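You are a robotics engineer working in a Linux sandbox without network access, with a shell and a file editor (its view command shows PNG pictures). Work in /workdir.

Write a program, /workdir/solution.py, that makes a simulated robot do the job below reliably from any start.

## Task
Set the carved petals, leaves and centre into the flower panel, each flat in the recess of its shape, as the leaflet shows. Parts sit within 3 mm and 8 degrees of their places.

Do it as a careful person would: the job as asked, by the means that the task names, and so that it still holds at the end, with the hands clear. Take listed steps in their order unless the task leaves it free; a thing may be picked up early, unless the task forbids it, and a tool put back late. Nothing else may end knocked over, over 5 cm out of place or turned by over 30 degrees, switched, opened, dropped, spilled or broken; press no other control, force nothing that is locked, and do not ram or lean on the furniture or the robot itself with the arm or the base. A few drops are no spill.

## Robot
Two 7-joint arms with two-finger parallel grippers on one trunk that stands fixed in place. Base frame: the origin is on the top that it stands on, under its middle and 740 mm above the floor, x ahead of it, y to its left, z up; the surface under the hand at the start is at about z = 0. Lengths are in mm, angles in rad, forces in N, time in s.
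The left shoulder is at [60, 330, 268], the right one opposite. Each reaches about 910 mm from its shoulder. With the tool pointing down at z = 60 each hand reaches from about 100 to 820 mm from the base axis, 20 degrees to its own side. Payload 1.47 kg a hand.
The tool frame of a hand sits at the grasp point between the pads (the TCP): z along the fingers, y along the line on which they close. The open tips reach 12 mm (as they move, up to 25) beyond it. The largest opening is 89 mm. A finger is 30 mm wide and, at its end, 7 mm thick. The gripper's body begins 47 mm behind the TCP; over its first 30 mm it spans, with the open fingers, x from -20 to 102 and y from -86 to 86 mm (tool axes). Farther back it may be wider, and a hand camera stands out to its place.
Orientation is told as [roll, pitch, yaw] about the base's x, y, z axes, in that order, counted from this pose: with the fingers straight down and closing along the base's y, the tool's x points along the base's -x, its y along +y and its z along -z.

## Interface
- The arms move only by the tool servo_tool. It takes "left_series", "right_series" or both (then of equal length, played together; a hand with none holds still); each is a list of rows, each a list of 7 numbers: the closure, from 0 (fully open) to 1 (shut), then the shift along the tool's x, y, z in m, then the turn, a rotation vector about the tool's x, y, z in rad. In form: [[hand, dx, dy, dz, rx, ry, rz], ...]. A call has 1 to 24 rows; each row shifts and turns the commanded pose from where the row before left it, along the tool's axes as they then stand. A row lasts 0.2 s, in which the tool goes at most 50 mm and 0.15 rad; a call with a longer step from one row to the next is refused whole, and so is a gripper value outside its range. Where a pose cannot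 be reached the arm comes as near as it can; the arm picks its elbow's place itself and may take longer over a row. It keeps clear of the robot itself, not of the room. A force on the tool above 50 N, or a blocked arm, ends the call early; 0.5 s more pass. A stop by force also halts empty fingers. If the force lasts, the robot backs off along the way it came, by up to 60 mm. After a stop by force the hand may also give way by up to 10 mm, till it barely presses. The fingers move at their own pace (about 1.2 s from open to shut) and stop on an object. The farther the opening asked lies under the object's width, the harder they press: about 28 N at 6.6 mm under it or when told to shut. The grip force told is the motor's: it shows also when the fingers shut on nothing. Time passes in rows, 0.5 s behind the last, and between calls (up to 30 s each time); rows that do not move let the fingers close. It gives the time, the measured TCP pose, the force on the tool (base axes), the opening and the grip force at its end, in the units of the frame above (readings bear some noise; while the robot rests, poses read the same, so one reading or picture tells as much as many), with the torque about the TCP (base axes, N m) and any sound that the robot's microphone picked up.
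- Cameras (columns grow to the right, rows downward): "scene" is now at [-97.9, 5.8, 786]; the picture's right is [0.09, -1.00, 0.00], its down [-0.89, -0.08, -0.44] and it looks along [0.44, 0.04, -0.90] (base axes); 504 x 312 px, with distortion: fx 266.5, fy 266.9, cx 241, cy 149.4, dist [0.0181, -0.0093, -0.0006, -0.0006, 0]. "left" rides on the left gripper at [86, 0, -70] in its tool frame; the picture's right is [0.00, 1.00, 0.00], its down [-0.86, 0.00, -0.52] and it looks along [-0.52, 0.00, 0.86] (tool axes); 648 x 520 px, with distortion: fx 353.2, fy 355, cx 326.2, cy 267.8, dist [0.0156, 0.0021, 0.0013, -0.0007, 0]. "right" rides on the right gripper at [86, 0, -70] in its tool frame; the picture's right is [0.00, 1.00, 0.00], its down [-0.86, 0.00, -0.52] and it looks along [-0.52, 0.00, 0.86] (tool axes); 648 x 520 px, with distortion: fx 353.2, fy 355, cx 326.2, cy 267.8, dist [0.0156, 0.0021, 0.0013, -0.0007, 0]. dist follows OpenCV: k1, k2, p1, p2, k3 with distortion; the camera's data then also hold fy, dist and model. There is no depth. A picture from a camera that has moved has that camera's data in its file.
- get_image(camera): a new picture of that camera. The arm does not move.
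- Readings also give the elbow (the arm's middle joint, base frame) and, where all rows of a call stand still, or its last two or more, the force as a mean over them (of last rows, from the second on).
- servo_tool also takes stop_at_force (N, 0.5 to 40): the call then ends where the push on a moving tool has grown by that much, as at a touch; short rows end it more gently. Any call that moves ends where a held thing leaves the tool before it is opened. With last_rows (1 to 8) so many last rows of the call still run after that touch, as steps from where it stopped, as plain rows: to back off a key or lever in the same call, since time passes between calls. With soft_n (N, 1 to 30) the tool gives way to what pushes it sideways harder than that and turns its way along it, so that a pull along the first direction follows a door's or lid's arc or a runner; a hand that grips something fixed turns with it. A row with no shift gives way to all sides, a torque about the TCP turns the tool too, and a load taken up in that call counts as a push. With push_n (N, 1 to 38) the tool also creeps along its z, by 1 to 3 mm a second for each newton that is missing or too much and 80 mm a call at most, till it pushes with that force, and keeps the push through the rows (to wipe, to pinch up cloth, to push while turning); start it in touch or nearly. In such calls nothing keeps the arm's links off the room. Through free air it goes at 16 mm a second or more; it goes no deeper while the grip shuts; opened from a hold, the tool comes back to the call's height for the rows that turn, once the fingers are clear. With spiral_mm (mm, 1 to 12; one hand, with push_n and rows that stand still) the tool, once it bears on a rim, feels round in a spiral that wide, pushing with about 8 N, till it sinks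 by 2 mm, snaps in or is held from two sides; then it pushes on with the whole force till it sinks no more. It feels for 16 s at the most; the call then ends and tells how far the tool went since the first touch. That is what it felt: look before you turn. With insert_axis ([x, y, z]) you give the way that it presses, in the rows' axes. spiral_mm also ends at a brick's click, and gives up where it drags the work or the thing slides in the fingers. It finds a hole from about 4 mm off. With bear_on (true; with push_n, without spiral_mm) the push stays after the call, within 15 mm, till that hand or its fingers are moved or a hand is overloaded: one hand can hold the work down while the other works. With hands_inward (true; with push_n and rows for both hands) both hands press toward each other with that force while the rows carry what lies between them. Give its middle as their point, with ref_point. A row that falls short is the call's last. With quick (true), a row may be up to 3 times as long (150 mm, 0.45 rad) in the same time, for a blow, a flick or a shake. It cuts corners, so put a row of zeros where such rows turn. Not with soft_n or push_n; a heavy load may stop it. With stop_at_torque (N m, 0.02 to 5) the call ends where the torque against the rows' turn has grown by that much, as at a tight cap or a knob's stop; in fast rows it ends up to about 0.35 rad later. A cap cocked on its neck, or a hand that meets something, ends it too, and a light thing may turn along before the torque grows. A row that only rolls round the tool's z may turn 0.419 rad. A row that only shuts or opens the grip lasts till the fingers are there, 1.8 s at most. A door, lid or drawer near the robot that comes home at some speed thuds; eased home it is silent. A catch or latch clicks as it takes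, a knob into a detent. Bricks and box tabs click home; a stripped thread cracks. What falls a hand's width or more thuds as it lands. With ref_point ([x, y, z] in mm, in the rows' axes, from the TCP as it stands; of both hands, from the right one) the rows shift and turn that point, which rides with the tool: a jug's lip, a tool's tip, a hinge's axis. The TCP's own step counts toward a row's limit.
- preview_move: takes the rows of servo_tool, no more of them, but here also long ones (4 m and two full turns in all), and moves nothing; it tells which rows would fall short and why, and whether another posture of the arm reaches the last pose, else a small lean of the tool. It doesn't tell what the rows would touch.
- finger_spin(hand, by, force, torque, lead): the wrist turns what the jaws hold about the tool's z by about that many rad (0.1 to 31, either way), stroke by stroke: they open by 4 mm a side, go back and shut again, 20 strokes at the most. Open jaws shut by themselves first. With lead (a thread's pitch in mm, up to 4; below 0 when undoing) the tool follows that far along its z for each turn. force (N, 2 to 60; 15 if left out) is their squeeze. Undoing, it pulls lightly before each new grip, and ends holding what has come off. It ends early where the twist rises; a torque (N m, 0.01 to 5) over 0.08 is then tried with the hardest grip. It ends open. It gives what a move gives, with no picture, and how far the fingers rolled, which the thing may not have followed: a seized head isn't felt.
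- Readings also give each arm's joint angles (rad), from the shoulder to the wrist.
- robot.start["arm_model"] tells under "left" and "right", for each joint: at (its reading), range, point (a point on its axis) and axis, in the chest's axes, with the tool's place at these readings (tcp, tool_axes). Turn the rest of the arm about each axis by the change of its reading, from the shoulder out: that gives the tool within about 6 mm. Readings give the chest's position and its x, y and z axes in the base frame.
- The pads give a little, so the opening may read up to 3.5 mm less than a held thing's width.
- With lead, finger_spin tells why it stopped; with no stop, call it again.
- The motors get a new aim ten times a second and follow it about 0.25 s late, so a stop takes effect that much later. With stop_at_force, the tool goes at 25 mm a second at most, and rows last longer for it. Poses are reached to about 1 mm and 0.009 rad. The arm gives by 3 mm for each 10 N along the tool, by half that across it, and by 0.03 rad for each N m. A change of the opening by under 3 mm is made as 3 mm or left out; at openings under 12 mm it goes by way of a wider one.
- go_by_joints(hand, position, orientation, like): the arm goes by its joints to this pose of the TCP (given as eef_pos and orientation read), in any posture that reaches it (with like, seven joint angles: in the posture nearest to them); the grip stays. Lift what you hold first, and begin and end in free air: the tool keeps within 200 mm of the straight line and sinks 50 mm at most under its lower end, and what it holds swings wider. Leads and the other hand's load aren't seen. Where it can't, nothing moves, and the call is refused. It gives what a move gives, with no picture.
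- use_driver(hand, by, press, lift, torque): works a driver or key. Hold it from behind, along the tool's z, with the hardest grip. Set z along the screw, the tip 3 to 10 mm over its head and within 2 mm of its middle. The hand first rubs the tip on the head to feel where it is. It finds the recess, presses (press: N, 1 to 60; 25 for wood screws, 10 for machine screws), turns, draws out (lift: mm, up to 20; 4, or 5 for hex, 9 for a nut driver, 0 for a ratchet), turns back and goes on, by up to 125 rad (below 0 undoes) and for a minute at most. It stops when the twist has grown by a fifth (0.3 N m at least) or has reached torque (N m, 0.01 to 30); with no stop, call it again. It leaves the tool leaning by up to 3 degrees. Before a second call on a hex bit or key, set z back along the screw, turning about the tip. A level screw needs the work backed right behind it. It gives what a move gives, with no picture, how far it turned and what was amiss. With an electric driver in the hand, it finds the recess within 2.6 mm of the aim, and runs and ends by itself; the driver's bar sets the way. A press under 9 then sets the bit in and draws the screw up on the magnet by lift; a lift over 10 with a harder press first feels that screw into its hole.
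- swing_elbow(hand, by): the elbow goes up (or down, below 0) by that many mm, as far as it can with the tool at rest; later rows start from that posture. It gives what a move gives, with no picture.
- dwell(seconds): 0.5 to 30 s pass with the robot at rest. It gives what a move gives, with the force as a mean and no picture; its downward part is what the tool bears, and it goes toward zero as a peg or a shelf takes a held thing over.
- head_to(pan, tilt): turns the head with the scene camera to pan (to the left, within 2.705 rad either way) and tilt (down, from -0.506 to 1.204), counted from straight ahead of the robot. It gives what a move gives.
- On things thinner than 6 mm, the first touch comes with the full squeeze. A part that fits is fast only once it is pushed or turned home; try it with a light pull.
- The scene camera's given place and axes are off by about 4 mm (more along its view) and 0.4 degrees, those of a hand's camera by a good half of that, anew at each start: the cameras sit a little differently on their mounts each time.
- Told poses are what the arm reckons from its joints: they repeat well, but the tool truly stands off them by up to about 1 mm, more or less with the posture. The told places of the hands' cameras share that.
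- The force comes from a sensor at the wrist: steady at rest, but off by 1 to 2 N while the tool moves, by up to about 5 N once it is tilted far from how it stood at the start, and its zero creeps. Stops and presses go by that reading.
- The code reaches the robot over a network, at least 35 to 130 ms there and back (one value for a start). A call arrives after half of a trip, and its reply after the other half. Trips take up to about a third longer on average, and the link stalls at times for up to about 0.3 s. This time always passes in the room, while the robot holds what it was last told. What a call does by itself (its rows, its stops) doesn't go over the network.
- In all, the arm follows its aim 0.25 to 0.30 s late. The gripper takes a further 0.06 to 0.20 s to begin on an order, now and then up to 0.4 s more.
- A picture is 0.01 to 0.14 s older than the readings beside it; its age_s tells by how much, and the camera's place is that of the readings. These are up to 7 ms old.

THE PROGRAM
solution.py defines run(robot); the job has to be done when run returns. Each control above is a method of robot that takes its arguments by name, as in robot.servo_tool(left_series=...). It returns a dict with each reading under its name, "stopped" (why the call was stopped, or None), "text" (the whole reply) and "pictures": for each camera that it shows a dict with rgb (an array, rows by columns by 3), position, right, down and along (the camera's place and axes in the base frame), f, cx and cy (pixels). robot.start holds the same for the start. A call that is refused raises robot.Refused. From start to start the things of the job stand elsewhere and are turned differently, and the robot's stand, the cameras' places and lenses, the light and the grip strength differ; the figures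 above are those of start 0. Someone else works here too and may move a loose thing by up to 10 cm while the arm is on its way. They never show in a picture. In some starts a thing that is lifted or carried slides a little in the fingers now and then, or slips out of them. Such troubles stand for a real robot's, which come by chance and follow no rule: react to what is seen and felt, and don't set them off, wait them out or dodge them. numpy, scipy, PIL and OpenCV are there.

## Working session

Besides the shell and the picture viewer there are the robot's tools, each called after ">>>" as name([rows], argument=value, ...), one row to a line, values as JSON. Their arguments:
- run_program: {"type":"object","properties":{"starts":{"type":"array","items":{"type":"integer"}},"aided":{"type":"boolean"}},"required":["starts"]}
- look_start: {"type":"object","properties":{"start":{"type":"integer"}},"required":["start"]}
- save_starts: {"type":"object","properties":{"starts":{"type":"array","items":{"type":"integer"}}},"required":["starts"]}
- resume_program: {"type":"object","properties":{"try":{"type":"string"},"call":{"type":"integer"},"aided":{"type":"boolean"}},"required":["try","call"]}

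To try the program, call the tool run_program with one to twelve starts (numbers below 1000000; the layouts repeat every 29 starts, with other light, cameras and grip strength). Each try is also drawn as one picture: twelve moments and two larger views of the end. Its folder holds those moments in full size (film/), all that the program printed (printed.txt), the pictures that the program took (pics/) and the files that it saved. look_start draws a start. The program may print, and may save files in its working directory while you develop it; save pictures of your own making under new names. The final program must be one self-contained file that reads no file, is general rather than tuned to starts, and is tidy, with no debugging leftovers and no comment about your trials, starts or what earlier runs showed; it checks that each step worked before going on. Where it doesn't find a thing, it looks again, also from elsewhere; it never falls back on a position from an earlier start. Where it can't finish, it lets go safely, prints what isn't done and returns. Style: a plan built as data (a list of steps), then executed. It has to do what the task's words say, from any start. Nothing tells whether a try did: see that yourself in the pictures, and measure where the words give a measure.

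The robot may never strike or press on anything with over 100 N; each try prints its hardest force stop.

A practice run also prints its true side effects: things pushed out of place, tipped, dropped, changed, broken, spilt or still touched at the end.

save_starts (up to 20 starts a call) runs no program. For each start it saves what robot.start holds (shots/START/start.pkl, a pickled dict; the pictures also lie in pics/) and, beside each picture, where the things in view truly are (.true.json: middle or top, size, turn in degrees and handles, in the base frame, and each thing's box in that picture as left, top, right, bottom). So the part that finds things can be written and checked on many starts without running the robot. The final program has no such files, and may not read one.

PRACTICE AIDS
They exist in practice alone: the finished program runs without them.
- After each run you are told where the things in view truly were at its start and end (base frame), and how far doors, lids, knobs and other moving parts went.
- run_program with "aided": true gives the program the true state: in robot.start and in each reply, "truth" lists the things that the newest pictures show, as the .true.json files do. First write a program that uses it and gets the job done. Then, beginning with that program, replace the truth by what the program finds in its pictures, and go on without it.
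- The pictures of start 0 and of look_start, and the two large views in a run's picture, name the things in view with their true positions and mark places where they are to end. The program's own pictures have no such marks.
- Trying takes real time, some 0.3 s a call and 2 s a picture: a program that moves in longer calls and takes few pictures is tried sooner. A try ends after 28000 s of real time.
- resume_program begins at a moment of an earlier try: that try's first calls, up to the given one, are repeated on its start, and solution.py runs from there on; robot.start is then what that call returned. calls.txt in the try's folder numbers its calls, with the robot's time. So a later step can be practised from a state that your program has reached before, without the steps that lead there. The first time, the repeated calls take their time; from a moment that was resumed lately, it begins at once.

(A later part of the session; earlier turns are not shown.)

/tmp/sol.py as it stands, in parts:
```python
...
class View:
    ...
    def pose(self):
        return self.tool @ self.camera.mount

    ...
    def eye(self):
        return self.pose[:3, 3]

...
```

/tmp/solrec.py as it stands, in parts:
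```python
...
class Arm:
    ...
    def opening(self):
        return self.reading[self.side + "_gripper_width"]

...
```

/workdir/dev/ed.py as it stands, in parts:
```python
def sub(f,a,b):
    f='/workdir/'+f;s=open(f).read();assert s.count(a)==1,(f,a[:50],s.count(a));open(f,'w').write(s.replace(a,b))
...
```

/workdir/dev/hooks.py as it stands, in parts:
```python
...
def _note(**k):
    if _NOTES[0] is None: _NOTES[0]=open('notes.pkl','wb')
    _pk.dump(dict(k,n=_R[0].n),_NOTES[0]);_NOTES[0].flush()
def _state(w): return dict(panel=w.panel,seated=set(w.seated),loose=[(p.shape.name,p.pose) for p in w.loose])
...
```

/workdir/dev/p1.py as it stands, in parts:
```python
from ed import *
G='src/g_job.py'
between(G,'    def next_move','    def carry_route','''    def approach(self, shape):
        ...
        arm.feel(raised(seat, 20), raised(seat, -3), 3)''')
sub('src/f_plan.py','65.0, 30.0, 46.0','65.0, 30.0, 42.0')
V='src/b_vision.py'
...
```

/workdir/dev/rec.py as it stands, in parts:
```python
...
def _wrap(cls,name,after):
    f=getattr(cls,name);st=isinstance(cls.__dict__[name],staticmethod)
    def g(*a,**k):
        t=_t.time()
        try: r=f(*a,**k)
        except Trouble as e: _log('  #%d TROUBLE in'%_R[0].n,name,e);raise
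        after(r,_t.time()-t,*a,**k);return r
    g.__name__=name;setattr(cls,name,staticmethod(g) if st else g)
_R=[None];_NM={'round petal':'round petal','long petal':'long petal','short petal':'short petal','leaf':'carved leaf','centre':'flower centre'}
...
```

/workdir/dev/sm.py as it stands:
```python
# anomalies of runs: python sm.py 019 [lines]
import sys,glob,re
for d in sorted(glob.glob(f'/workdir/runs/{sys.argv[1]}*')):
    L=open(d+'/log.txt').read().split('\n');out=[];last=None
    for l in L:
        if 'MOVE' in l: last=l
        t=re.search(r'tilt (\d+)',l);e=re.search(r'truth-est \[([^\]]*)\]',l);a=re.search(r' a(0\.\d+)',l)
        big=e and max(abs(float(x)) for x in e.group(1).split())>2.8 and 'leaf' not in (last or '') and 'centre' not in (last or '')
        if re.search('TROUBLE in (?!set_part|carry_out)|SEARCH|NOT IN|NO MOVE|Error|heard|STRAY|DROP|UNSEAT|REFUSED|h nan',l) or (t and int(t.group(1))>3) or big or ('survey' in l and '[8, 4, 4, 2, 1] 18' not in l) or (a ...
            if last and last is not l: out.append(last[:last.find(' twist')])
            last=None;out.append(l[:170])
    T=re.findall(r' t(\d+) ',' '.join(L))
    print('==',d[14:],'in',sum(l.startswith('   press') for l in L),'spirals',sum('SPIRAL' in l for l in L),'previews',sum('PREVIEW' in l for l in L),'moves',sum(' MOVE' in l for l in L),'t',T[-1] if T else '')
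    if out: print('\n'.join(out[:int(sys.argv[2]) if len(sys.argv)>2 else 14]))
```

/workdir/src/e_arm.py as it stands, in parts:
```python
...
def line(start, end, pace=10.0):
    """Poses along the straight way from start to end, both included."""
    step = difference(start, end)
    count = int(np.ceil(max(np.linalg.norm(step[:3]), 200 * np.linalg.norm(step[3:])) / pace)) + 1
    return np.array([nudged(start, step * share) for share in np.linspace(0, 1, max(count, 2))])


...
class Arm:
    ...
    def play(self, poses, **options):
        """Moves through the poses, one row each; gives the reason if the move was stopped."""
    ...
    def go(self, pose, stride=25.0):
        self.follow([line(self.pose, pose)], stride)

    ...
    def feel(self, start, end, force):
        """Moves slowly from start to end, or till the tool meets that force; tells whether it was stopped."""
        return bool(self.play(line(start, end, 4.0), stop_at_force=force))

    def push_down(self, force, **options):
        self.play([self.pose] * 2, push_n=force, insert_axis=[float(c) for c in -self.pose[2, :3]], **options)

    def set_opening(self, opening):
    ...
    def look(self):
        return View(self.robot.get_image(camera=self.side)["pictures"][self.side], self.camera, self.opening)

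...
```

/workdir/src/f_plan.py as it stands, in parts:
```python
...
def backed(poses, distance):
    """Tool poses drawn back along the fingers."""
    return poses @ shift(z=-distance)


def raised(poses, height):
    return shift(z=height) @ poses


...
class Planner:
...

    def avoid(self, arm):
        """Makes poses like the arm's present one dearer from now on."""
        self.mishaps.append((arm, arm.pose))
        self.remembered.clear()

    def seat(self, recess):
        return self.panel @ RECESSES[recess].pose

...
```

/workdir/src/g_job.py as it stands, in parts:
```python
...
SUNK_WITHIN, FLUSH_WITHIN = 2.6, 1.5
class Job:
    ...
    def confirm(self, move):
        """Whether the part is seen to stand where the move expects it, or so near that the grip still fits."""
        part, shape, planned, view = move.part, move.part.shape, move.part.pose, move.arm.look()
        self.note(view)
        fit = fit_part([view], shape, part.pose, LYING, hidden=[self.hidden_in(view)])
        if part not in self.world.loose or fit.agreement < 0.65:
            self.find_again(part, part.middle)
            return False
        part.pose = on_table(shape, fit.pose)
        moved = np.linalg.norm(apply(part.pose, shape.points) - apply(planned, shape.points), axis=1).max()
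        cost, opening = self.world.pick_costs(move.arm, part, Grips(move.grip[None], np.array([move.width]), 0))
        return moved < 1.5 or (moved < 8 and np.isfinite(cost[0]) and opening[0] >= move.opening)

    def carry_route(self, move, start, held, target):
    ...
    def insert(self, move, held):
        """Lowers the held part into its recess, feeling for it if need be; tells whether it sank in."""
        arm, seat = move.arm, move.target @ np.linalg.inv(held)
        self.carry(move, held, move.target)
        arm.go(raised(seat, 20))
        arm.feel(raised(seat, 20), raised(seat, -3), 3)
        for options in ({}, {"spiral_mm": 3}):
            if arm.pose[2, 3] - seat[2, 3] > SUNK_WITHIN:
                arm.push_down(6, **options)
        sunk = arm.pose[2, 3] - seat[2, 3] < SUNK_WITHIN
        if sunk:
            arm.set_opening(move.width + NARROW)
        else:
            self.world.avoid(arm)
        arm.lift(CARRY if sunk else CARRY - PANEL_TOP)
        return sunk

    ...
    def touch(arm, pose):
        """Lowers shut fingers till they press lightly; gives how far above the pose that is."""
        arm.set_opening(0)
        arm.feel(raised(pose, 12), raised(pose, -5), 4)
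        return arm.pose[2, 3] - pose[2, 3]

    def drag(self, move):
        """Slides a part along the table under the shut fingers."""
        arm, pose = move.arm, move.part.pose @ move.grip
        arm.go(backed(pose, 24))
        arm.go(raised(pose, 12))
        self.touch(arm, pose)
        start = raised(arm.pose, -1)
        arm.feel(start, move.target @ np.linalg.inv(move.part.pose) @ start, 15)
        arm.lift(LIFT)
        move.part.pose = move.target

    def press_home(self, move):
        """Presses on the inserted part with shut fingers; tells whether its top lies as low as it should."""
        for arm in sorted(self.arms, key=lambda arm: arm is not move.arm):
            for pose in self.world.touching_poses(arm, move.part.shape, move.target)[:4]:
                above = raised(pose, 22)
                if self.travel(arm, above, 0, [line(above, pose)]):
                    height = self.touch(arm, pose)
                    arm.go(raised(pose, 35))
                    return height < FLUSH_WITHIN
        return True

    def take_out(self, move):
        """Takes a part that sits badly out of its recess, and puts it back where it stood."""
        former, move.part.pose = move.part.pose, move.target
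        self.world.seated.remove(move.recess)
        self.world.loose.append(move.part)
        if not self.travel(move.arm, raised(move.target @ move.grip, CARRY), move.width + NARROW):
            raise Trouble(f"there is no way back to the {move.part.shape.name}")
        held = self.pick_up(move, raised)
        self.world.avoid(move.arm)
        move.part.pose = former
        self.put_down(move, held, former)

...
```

```bash
cd /workdir/dev; export OMP_NUM_THREADS=1 OPENBLAS_NUM_THREADS=1; cat > e_.py <<'E'
from ed import *
sub('src/f_plan.py','''    def avoid(self, arm):
        """Makes poses like the arm's present one dearer from now on."""
        self.mishaps.append((arm, arm.pose))
''','''    def avoid(self, arm, pose):
        """Makes poses like this one dearer from now on."""
        self.mishaps.append((arm, pose))
''')
s=open('/workdir/src/g_job.py').read().replace('self.world.avoid(arm)','self.world.avoid(arm, arm.pose)').replace('self.world.avoid(move.arm)','self.world.avoid(move.arm, move.arm.pose)');open('/workdir/src/g_job.py','w').write(s)
sub('src/g_job.py','''        return moved < 1.5 or (moved < 8 and np.isfinite(cost[0]) and opening[0] >= move.opening)
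''','''        fits = moved < 2.5 or (moved < 8 and np.isfinite(cost[0]) and opening[0] >= move.opening)
        if not fits:
            self.world.avoid(move.arm, planned @ move.grip)
        return fits
''')
sub('src/e_arm.py','''    def push_down(self, force, **options):
        self.play([self.pose] * 2, push_n=force, insert_axis=[float(c) for c in -self.pose[2, :3]], **options)
''','''    def push_down(self, force, step=np.eye(4), **options):
        """Presses straight down with that force, on the spot or while making a step."""
        self.play(line(self.pose, step @ self.pose, 5.0), push_n=force,
                  insert_axis=[float(c) for c in -self.pose[2, :3]], **options)
''')
sub('src/g_job.py','''        start = raised(arm.pose, -1)
        arm.feel(start, move.target @ np.linalg.inv(move.part.pose) @ start, 15)
''','''        arm.push_down(5)
        arm.push_down(5, move.target @ np.linalg.inv(move.part.pose))
''')
sub('src/g_job.py','''                    height = self.touch(arm, pose)
''','''                    height = self.touch(arm, pose)
                    if height > FLUSH_WITHIN:
                        arm.push_down(10)
                        height = self.touch(arm, pose)
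''')
sub('src/g_job.py','''        arm.feel(raised(pose, 12), raised(pose, -5), 4)
''','''        arm.go(raised(pose, 12))
        arm.feel(raised(pose, 12), raised(pose, -5), 4)
''')
sub('src/g_job.py','''        arm.go(backed(pose, 24))
        arm.go(raised(pose, 12))
''','''        arm.go(backed(pose, 24))
''')
sub('src/g_job.py','''        for options in ({}, {"spiral_mm": 3}):
            if arm.pose[2, 3] - seat[2, 3] > SUNK_WITHIN:
''','''        for enough, options in ((FLUSH_WITHIN, {}), (SUNK_WITHIN, {"spiral_mm": 3})):
            if arm.pose[2, 3] - seat[2, 3] > enough:
''')
E
python e_.py; cat >> hooks.py <<'E'
def _a(r,dt,job,m,held,target):
    if m.recess is not None and target is m.target and _R[0].start.get('truth'):
        m.arm.look();_note(kind='above',shape=m.part.shape.name,held=held,target=target,recess=m.recess,side=m.arm.side,**_state(job.world))
_wrap(Job,'carry',_a)
E
python build.py
```

```text
(no output)
```

>>> run_program(starts=[61,43,62,63,65,66,67,68], aided=true)

```text
start 61: the program ran to its end; ended at 439 s after 266 calls; force stops 0; side effects: none; picture: runs/026_start61/film.png
truly, at the start (base frame, mm): round petal middle [301.0, -366.0, 10.0], turned -34.0 degrees; round petal middle [459.0, -164.0, 10.0], turned 82.0 degrees; round petal middle [447.0, -44.0, 10.0], turned 13.0 degrees; round petal middle [357.0, -350.0, 10.0], turned 53.0 degrees; round petal middle [228.0, -355.0, 10.0], turned 114.0 degrees; round petal middle [138.0, -99.0, 10.0], turned 109.0 degrees; round petal middle [533.0, -387.0, 10.0], turned 129.0 degrees; round petal middle [568.0, -312.0, 10.0], turned 31.0 degrees; long petal middle [205.0, 344.0, 8.0], turned -151.0 degrees; long petal middle [297.0, 262.0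, 8.0], turned 120.0 degrees; long petal middle [401.0, 323.0, 8.0], turned 25.0 degrees; long petal middle [484.0, 291.0, 8.0], turned -154.0 degrees; short petal middle [159.0, 249.0, 8.0], turned -153.0 degrees; short petal middle [430.0, 439.0, 8.0], turned 26.0 degrees; short petal middle [170.0, 89.0, 8.0], turned 45.0 degrees; short petal middle [291.0, 430.0, 8.0], turned 128.0 degrees
truly, at the end (base frame, mm): round petal middle [337.0, -81.0, 22.0], turned -70.0 degrees; round petal middle [337.0, -19.0, 22.0], turned 69.0 degrees; round petal middle [355.0, -37.0, 22.0], turned 21.0 degrees; round petal middle [294.0, -62.0, 22.0], turned -159.0 degrees; round petal middle [247.0, -348.0, 10.0], turned 113.0 degrees; round petal middle [293.0, -37.0, 22.0], turned 152.0 degrees; round petal middle [311.0, -81.0, 22.0], turned -112.0 degrees; round petal middle [311.0, -19.0, 22.0], turned 110.0 degrees; long petal middle [205.0, 344.0, 8.0], turned -151.0 degrees; long petal middle [297.0, 262.0, 8.0], turned 120.0 degrees; long petal middle [401.0, 323.0, 8.0], turned 25.0 degrees; long petal middle [484.0, 291.0, 8.0], turned -154.0 degrees; short petal middle [159.0, 249.0, 8.0], turned -153.0 degrees; short petal middle [430.0, 439.0, 8.0], turned 26.0 degrees; short petal middle [170.0, 89.0, 8.0], turned 45.0 degrees; short petal middle [291.0, 430.0, 8.0], turned 128.0 degrees
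Not done: a pose was out of the left hand's reach. Still to be set: 1 x round petal, 4 x long petal, 4 x short petal, 2 x leaf, 1 x centre

start 43: the program ran to its end; ended at 870 s after 529 calls; force stops 0; side effects: none; picture: runs/026_start43/film.png
truly, at the start (base frame, mm): round petal middle [343.0, -272.0, 10.0], turned 9.0 degrees; round petal middle [500.0, -167.0, 10.0], turned -117.0 degrees; round petal middle [211.0, 51.0, 10.0], turned -76.0 degrees; round petal middle [354.0, -344.0, 10.0], turned 97.0 degrees; round petal middle [509.0, -336.0, 10.0], turned -58.0 degrees; round petal middle [415.0, -367.0, 10.0], turned 106.0 degrees; round petal middle [267.0, -319.0, 10.0], turned 142.0 degrees; round petal middle [551.0, -256.0, 10.0], turned 115.0 degrees; long petal middle [188.0, 234.0, 8.0], turned 85.0 degrees; long petal middle [363.0, 271.0, 8.0], turned -31.0 degrees; long petal middle [542.0, 358.0, 8.0], turned 137.0 degrees; long petal middle [355.0, 356.0, 8.0], turned -101.0 degrees; short petal middle [500.0, 271.0, 8.0], turned 111.0 degrees; short petal middle [437.0, 199.0, 8.0], turned -126.0 degrees; short petal middle [268.0, 250.0, 8.0], turned 141.0 degrees; short petal middle [387.0, 468.0, 8.0], turned -87.0 degrees
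truly, at the end (base frame, mm): round petal middle [355.0, 12.0, 22.0], turned 23.0 degrees; round petal middle [337.0, -31.0, 22.0], turned -71.0 degrees; round petal middle [293.0, -13.0, 22.0], turned -155.0 degrees; round petal middle [311.0, 31.0, 22.0], turned 111.0 degrees; round petal middle [311.0, -31.0, 22.0], turned -110.0 degrees; round petal middle [336.0, 31.0, 22.0], turned 66.0 degrees; round petal middle [293.0, 13.0, 22.0], turned 158.0 degrees; round petal middle [355.0, -13.0, 22.0], turned -23.0 degrees; long petal middle [273.0, -50.0, 20.0], turned -134.0 degrees; long petal middle [374.0, -50.0, 20.0], turned -45.0 degrees; long petal middle [274.0, 50.0, 20.0], turned 135.0 degrees; long petal middle [374.0, 50.0, 20.0], turned 45.0 degrees; short petal middle [388.0, 0.0, 20.0], turned 0.0 degrees; short petal middle [324.0, 64.0, 20.0], turned 90.0 degrees; short petal middle [324.0, -64.0, 20.0], turned -90.0 degrees; short petal middle [260.0, 0.0, 20.0], turned -180.0 degrees

start 62: the program ran to its end; ended at 919 s after 569 calls; force stops 0; side effects: none; picture: runs/026_start62/film.png
truly, at the start (base frame, mm): round petal middle [313.0, -234.0, 10.0], turned -169.0 degrees; round petal middle [450.0, -370.0, 10.0], turned 23.0 degrees; round petal middle [297.0, -333.0, 10.0], turned -159.0 degrees; round petal middle [487.0, -264.0, 10.0], turned -87.0 degrees; round petal middle [249.0, -233.0, 10.0], turned 36.0 degrees; round petal middle [528.0, -351.0, 10.0], turned -108.0 degrees; round petal middle [434.0, -228.0, 10.0], turned -49.0 degrees; long petal middle [416.0, 360.0, 8.0], turned 58.0 degrees; long petal middle [193.0, 92.0, 8.0], turned -112.0 degrees; long petal middle [438.0,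 -14.0, 8.0], turned -87.0 degrees; long petal middle [426.0, 448.0, 8.0], turned -102.0 degrees; short petal middle [313.0, 305.0, 8.0], turned -147.0 degrees; short petal middle [190.0, 339.0, 8.0], turned 140.0 degrees; short petal middle [423.0, 272.0, 8.0], turned 83.0 degrees; carved leaf middle [467.0, 128.0, 8.0], turned 153.0 degrees; flower centre middle [173.0, 6.0, 16.0], turned 37.0 degrees
truly, at the end (base frame, mm): round petal middle [312.0, -31.0, 22.0], turned -112.0 degrees; round petal middle [293.0, 13.0, 22.0], turned 156.0 degrees; round petal middle [354.0, 13.0, 22.0], turned 21.0 degrees; round petal middle [312.0, 31.0, 22.0], turned 112.0 degrees; round petal middle [337.0, 31.0, 22.0], turned 68.0 degrees; round petal middle [354.0, -13.0, 22.0], turned -22.0 degrees; round petal middle [337.0, -31.0, 22.0], turned -71.0 degrees; round petal middle [294.0, -13.0, 22.0], turned -158.0 degrees; long petal middle [374.0, -50.0, 20.0], turned -45.0 degrees; long petal middle [273.0, -50.0, 20.0], turned -134.0 degrees; long petal middle [274.0, 50.0, 20.0], turned 134.0 degrees; long petal middle [375.0, 51.0, 20.0], turned 45.0 degrees; short petal middle [324.0, 64.0, 20.0], turned 91.0 degrees; short petal middle [388.0, 0.0, 20.0], turned 0.0 degrees; short petal middle [324.0, -64.0, 20.0], turned -89.0 degrees; short petal middle [260.0, 0.0, 20.0], turned 180.0 degrees

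start 63: the program ran to its end; ended at 1036 s after 629 calls; force stops 0; side effects: none; picture: runs/026_start63/film.png
truly, at the start (base frame, mm): round petal middle [654.0, -391.0, 10.0], turned 149.0 degrees; round petal middle [440.0, -250.0, 10.0], turned -177.0 degrees; round petal middle [496.0, -280.0, 10.0], turned -103.0 degrees; long petal middle [507.0, 226.0, 8.0], turned 24.0 degrees; long petal middle [325.0, 254.0, 8.0], turned -136.0 degrees; short petal middle [486.0, 109.0, 8.0], turned 54.0 degrees; short petal middle [414.0, 200.0, 8.0], turned -138.0 degrees; short petal middle [590.0, 223.0, 8.0], turned 113.0 degrees; carved leaf middle [338.0, 367.0, 8.0], turned -139.0 degrees; carved leaf middle [414.0, -307.0, 8.0], turned -12.0 degrees; flower centre middle [325.0, -255.0, 16.0], turned -92.0 degrees; flower panel leaflet middle [634.0, -63.0, 133.0], turned -90.0 degrees
truly, at the end (base frame, mm): round petal middle [293.0, -37.0, 22.0], turned 158.0 degrees; round petal middle [293.0, -63.0, 22.0], turned -156.0 degrees; round petal middle [337.0, -19.0, 22.0], turned 69.0 degrees; round petal middle [355.0, -37.0, 22.0], turned 20.0 degrees; round petal middle [337.0, -81.0, 22.0], turned -67.0 degrees; round petal middle [355.0, -63.0, 22.0], turned -23.0 degrees; round petal middle [311.0, -81.0, 22.0], turned -112.0 degrees; round petal middle [311.0, -19.0, 22.0], turned 112.0 degrees; long petal middle [274.0, -100.0, 20.0], turned -133.0 degrees; long petal middle [374.0, -101.0, 20.0], turned -45.0 degrees; long petal middle [273.0, 0.0, 20.0], turned 135.0 degrees; long petal middle [374.0, 0.0, 20.0], turned 45.0 degrees; short petal middle [325.0, -114.0, 20.0], turned -89.0 degrees; short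 petal middle [260.0, -50.0, 20.0], turned -179.0 degrees; short petal middle [324.0, 14.0, 20.0], turned 90.0 degrees; short petal middle [388.0, -50.0, 20.0], turned 0.0 degrees

start 65: the program ran to its end; ended at 1015 s after 649 calls; force stops 0; side effects: none; picture: runs/026_start65/film.png
truly, at the start (base frame, mm): round petal middle [359.0, -407.0, 10.0], turned 76.0 degrees; round petal middle [288.0, -367.0, 10.0], turned 117.0 degrees; round petal middle [196.0, -82.0, 10.0], turned 105.0 degrees; round petal middle [418.0, -324.0, 10.0], turned -133.0 degrees; round petal middle [322.0, -279.0, 10.0], turned 121.0 degrees; round petal middle [128.0, -205.0, 10.0], turned -125.0 degrees; round petal middle [481.0, -83.0, 10.0], turned -176.0 degrees; round petal middle [484.0, -185.0, 10.0], turned -58.0 degrees; long petal middle [302.0, 254.0, 8.0], turned 169.0 degrees; long petal middle [570.0, 281.0, 8.0], turned 115.0 degrees; long petal middle [103.0, 112.0, 8.0], turned 86.0 degrees; long petal middle [219.0, 419.0, 8.0], turned 97.0 degrees; short petal middle [137.0, 206.0, 8.0], turned 47.0 degrees; short petal middle [378.0, 419.0, 8.0], turned -62.0 degrees; short petal middle [213.0, 60.0, 8.0], turned -55.0 degrees; short petal middle [564.0, 351.0, 8.0], turned 173.0 degrees
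truly, at the end (base frame, mm): round petal middle [355.0, -63.0, 22.0], turned -23.0 degrees; round petal middle [293.0, -37.0, 22.0], turned 160.0 degrees; round petal middle [336.0, -19.0, 22.0], turned 67.0 degrees; round petal middle [355.0, -37.0, 22.0], turned 24.0 degrees; round petal middle [312.0, -19.0, 22.0], turned 112.0 degrees; round petal middle [293.0, -63.0, 22.0], turned -157.0 degrees; round petal middle [337.0, -81.0, 22.0], turned -66.0 degrees; round petal middle [312.0, -81.0, 22.0], turned -113.0 degrees; long petal middle [274.0, 1.0, 20.0], turned 135.0 degrees; long petal middle [375.0, 0.0, 20.0], turned 46.0 degrees; long petal middle [274.0, -100.0, 20.0], turned -135.0 degrees; long petal middle [374.0, -100.0, 20.0], turned -44.0 degrees; short petal middle [388.0, -50.0, 20.0], turned 0.0 degrees; short petal middle [324.0, -114.0, 20.0], turned -90.0 degrees; short petal middle [260.0, -50.0, 20.0], turned 180.0 degrees; short petal middle [324.0, 14.0, 20.0], turned 91.0 degrees

start 66: the program ran to its end; ended at 1061 s after 643 calls; force stops 0; side effects: none; picture: runs/026_start66/film.png
truly, at the start (base frame, mm): round petal middle [302.0, -365.0, 10.0], turned -175.0 degrees; round petal middle [209.0, -235.0, 10.0], turned -109.0 degrees; round petal middle [549.0, -361.0, 10.0], turned -43.0 degrees; round petal middle [479.0, -348.0, 10.0], turned -33.0 degrees; round petal middle [305.0, -316.0, 10.0], turned -53.0 degrees; round petal middle [424.0, -286.0, 10.0], turned -110.0 degrees; round petal middle [238.0, -356.0, 10.0], turned 16.0 degrees; round petal middle [86.0, -237.0, 10.0], turned 114.0 degrees; long petal middle [457.0, 125.0, 8.0], turned 172.0 degrees; long petal middle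 [387.0, 224.0, 8.0], turned -171.0 degrees; long petal middle [424.0, 318.0, 8.0], turned 62.0 degrees; long petal middle [579.0, 339.0, 8.0], turned 43.0 degrees; short petal middle [231.0, 270.0, 8.0], turned 116.0 degrees; short petal middle [138.0, 157.0, 8.0], turned 142.0 degrees; short petal middle [231.0, 363.0, 8.0], turned 105.0 degrees; short petal middle [567.0, 216.0, 8.0], turned -9.0 degrees
truly, at the end (base frame, mm): round petal middle [294.0, -37.0, 22.0], turned 157.0 degrees; round petal middle [337.0, -81.0, 22.0], turned -67.0 degrees; round petal middle [293.0, -62.0, 22.0], turned -157.0 degrees; round petal middle [337.0, -20.0, 22.0], turned 67.0 degrees; round petal middle [311.0, -20.0, 22.0], turned 113.0 degrees; round petal middle [355.0, -37.0, 22.0], turned 24.0 degrees; round petal middle [311.0, -81.0, 22.0], turned -115.0 degrees; round petal middle [355.0, -62.0, 22.0], turned -23.0 degrees; long petal middle [273.0, 0.0, 20.0], turned 135.0 degrees; long petal middle [274.0, -100.0, 20.0], turned -134.0 degrees; long petal middle [374.0, 0.0, 20.0], turned 46.0 degrees; long petal middle [374.0, -100.0, 20.0], turned -45.0 degrees; short petal middle [324.0, 14.0, 20.0], turned 92.0 degrees; short petal middle [388.0, -49.0, 20.0], turned 0.0 degrees; short petal middle [260.0, -50.0, 20.0], turned -178.0 degrees; short petal middle [324.0, -114.0, 20.0], turned -90.0 degrees

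start 67: the program ran to its end; ended at 1165 s after 698 calls; force stops 0; side effects: none; picture: runs/026_start67/film.png
truly, at the start (base frame, mm): round petal middle [186.0, -351.0, 10.0], turned 46.0 degrees; round petal middle [435.0, -420.0, 10.0], turned 42.0 degrees; round petal middle [422.0, -512.0, 10.0], turned 130.0 degrees; round petal middle [449.0, -227.0, 10.0], turned 28.0 degrees; round petal middle [165.0, -272.0, 10.0], turned -176.0 degrees; round petal middle [291.0, -475.0, 10.0], turned 78.0 degrees; round petal middle [559.0, -407.0, 10.0], turned 67.0 degrees; round petal middle [492.0, -490.0, 10.0], turned -70.0 degrees; long petal middle [548.0, 101.0, 8.0], turned 172.0 degrees; long petal middle [323.0, 71.0, 8.0], turned 54.0 degrees; short petal middle [419.0, 290.0, 8.0], turned 106.0 degrees; short petal middle [550.0, 250.0, 8.0], turned -172.0 degrees; carved leaf middle [472.0, 6.0, 8.0], turned 149.0 degrees; carved leaf middle [484.0, -346.0, 8.0], turned -11.0 degrees; flower centre middle [348.0, -422.0, 16.0], turned -56.0 degrees; flower panel leaflet middle [633.0, -150.0, 133.0], turned -90.0 degrees
truly, at the end (base frame, mm): round petal middle [355.0, -137.0, 22.0], turned 20.0 degrees; round petal middle [311.0, -119.0, 22.0], turned 110.0 degrees; round petal middle [293.0, -163.0, 22.0], turned -159.0 degrees; round petal middle [336.0, -119.0, 22.0], turned 71.0 degrees; round petal middle [355.0, -163.0, 22.0], turned -24.0 degrees; round petal middle [337.0, -181.0, 22.0], turned -67.0 degrees; round petal middle [311.0, -181.0, 22.0], turned -112.0 degrees; long petal middle [375.0, -200.0, 20.0], turned -45.0 degrees; long petal middle [274.0, -200.0, 20.0], turned -135.0 degrees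; long petal middle [273.0, -99.0, 20.0], turned 135.0 degrees; long petal middle [375.0, -99.0, 20.0], turned 45.0 degrees; short petal middle [324.0, -214.0, 20.0], turned -90.0 degrees; short petal middle [324.0, -86.0, 20.0], turned 91.0 degrees; short petal middle [388.0, -150.0, 20.0], turned 1.0 degrees; short petal middle [260.0, -150.0, 20.0], turned -179.0 degrees; carved leaf middle [313.0, -16.0, 20.0], turned 114.0 degrees

start 68: the program ran to its end; ended at 1185 s after 739 calls; force stops 0; side effects: none; picture: runs/026_start68/film.png
truly, at the start (base frame, mm): round petal middle [289.0, -340.0, 10.0], turned 97.0 degrees; round petal middle [386.0, -280.0, 10.0], turned -78.0 degrees; round petal middle [186.0, -372.0, 10.0], turned 0.0 degrees; round petal middle [424.0, -14.0, 10.0], turned 26.0 degrees; round petal middle [496.0, -263.0, 10.0], turned 110.0 degrees; round petal middle [381.0, -377.0, 10.0], turned 180.0 degrees; round petal middle [165.0, -88.0, 10.0], turned 171.0 degrees; round petal middle [226.0, -288.0, 10.0], turned 25.0 degrees; long petal middle [280.0, 305.0, 8.0], turned 165.0 degrees; long petal middle [330.0, 438.0, 8.0], turned 17.0 degrees; long petal middle [442.0, 311.0, 8.0], turned -156.0 degrees; long petal middle [429.0, 234.0, 8.0], turned -68.0 degrees; short petal middle [87.0, 50.0, 8.0], turned 128.0 degrees; short petal middle [404.0, 437.0, 8.0], turned 98.0 degrees; short petal middle [198.0, 345.0, 8.0], turned 23.0 degrees; short petal middle [517.0, 343.0, 8.0], turned -36.0 degrees
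truly, at the end (base frame, mm): round petal middle [243.0, 13.0, 22.0], turned 156.0 degrees; round petal middle [287.0, -31.0, 22.0], turned -66.0 degrees; round petal middle [305.0, 13.0, 22.0], turned 22.0 degrees; round petal middle [287.0, 31.0, 22.0], turned 68.0 degrees; round petal middle [243.0, -12.0, 22.0], turned -156.0 degrees; round petal middle [261.0, -30.0, 22.0], turned -115.0 degrees; round petal middle [305.0, -13.0, 22.0], turned -21.0 degrees; round petal middle [261.0, 31.0, 22.0], turned 111.0 degrees; long petal middle [324.0, 50.0, 20.0], turned 45.0 degrees; long petal middle [324.0, -51.0, 20.0], turned -45.0 degrees; long petal middle [223.0, 51.0, 20.0], turned 135.0 degrees; long petal middle [224.0, -50.0, 20.0], turned -135.0 degrees; short petal middle [274.0, 64.0, 20.0], turned 91.0 degrees; short petal middle [338.0, 0.0, 20.0], turned 0.0 degrees; short petal middle [210.0, 0.0, 20.0], turned -179.0 degrees; short petal middle [274.0, -64.0, 20.0], turned -90.0 degrees
```

```bash
cd /workdir/dev; cat > sn.sh <<'E'
python sm.py $1 ${2:-30} | grep -v "SEARCH done\|hold a0.[67]\|in attempt" | sed -E 's/truth-est//; s/ petal//; s/\.[0-9]([ )])/\1/g; s/ +/ /g; s/STRAY ([0-9]) \[[^]]*\]/STRAY \1/; s/\[[^]]*\] yaw [^ ]* true/true/; s/TROUBLE in //; s/^#[0-9]+ t[0-9]+ //' | cut -c1-110
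E
bash sn.sh 026
```

```text
== 026_start43 in 19 spirals 7 previews 0 moves 21 t 837
MOVE right round (551 -256 0 y115 t0) -> 6 w26 o44 lean [0. 0.]/0
 NOT SEEN a1.00 [ 0 3 -0.3] yaw 0 tilt 0
MOVE right short (264 249 0 y140 t0) -> 15 w32 o50 lean [0. 0.]/0
 seen a1.00 [-3 0 -0.1] yaw 0 tilt 0
== 026_start61 in 7 spirals 3 previews 0 moves 11 t 439
MOVE right round (568 -310 0 y31 t0) -> 2 w26 o44 lean [0. 0.]/0
 #132 pick_up the fingers did not close on the round
 STRAY 3 (476 -273 0 y32 t0) q 0.91 true 0
MOVE left round (228 -354 0 y116 t0) -> 7 w26 o44 lean [ 0. 43.]/43
 #260 carry there is no way to carry the round
 #260 insert there is no way to carry the round
 #264 search a pose was out of the left hand's reach
== 026_start62 in 19 spirals 8 previews 2 moves 22 t 888
MOVE left long (426 447 0 y-102 t0) -> 9 w32 o50 lean [0. 0.]/0
 hold a0.26 [0 -0 0 | -0 -0 -0.0] w 26 [ -0 -4 -29.7] yaw -2 tilt 0
 #252 carry a part slipped out of the left hand
 #252 insert a part slipped out of the left hand
 STRAY 3 (425 441 0 y-104 t1) q 0.95 true 0
== 026_start63 in 19 spirals 13 previews 3 moves 23 t 1003
MOVE right round (439 -249 0 y-174 t0) -> 2 w26 o44 lean [0. 0.]/0
 #93 carry a part slipped out of the right hand
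 #93 insert a part slipped out of the right hand
 STRAY 3 (360 -151 39 y145 t177) q 1.00 true 180
MOVE right round (360 -151 39 y145 t177) -> (435 304 11 y-179 t77) w26 o44 lean [ -0. -35.]/65
 STRAY 3 (438 301 10 y-174 t88) q 0.94 true 90
MOVE left round (438 301 10 y-174 t88) -> (138 -26 6 y-65 t30) w30 o48 lean [ 0. -0.]/65
 STRAY 3 (141 -27 0 y-45 t0) q 0.96 true 0
== 026_start65 in 19 spirals 6 previews 0 moves 24 t 994
MOVE right round (358 -408 0 y74 t0) -> 3 w26 o44 lean [0. 0.]/0
 #114 carry a part slipped out of the right hand
 #114 insert a part slipped out of the right hand
 STRAY 3 (272 -40 23 y-43 t88) q 0.68 true 90
MOVE left round (272 -40 23 y-43 t88) -> (137 -33 5 y-166 t25) w26 o44 lean [ 0. -0.]/65
 STRAY 3 (71 -22 0 y-169 t0) q 0.93 true 0
== 026_start66 in 19 spirals 10 previews 4 moves 24 t 1036
MOVE right round (85 -237 0 y114 t0) -> 7 w26 o44 lean [ 0. -35.]/-35
 #238 feel a pose was out of the right hand's reach
 #238 pick_up a pose was out of the right hand's reach
 STRAY 3 (85 -237 0 y115 t1) q 0.98 true 0
MOVE left short (230 363 0 y105 t0) -> 14 w32 o50 lean [ 0. -28.]/-28
 NOT IN t786 [-2 -0 11 | 0 -0 0.8] SPIRAL
 #480 carry a part slipped out of the left hand
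 STRAY 3 (251 245 0 y125 t2) q 0.91 true 0
MOVE right short (251 245 0 y125 t0) -> 14 w32 o50 lean [0. 0.]/0
 #509 pick_up a part slipped out of the right hand
 STRAY 3 (249 249 0 y124 t2) q 0.87 true 0
== 026_start67 in 19 spirals 16 previews 0 moves 26 t 1143
MOVE right round (166 -272 0 y-174 t0) -> (435 120 0 y-84 t0) w23 o41 lean [ -0. -28.]/-28
 #231 carry a pose was out of the right hand's reach
MOVE right round (166 -271 0 y-176 t0) -> (435 120 0 y-56 t0) w23 o41 lean [ -0. -28.]/-28
 STRAY 3 (154 64 0 y-122 t0) q 0.97 true 0
 NOT SEEN a0.36 [126 108 11.7] yaw 17 tilt 0
MOVE right long (171 20 0 y178 t0) -> 10 w32 o50 lean [0. 0.]/0
 NOT IN t588 [0 -0 3 | -0 -0 0.4] SPIRAL
MOVE left long (312 163 0 y-1 t0) -> 11 w32 o50 lean [0. 0.]/0
 UNSEATED long h 1 [-1 0 -0.3] yaw -0 tilt 0
MOVE right long (323 70 0 y53 t0) -> 8 w32 o50 lean [0. 0.]/0
 NOT IN t771 [-0 -1 2 | 0 0 0.7] SPIRAL
== 026_start68 in 19 spirals 4 previews 1 moves 33 t 1152
MOVE right round (380 -377 0 y-179 t0) -> 5 w23 o41 lean [0. 0.]/0
 #66 pick_up the fingers did not close on the round
 STRAY 3 (460 -358 -0 y179 t2) q 0.84 true 0
MOVE right round (164 -87 0 y-148 t0) -> 0 w23 o41 lean [0. 0.]/0
 hold a0.43 [0 0 0 | 0 0 -0.0] w 22 [-0 -0 -0.1] yaw -36 tilt 0
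 UNSEATED round h 4 [1 0 2.5] yaw -34 tilt 16
MOVE left round (165 -88 0 y-151 t0) -> 0 w23 o41 lean [0. 0.]/0
 hold a0.50 [0 0 0 | 0 -0 -0.0] w 22 [ 1 -0 0.4] yaw -46 tilt 0
 UNSEATED round h 4 [1 0 2.5] yaw -43 tilt 16
MOVE left round (164 -88 0 y-140 t0) -> 0 w23 o41 lean [0. 0.]/0
 hold a0.46 [0 -0 0 | 0 -0 -0.0] w 22 [ 1 -0 0.5] yaw -29 tilt 0
 UNSEATED round h 4 [1 0 2.5] yaw -24 tilt 16
```

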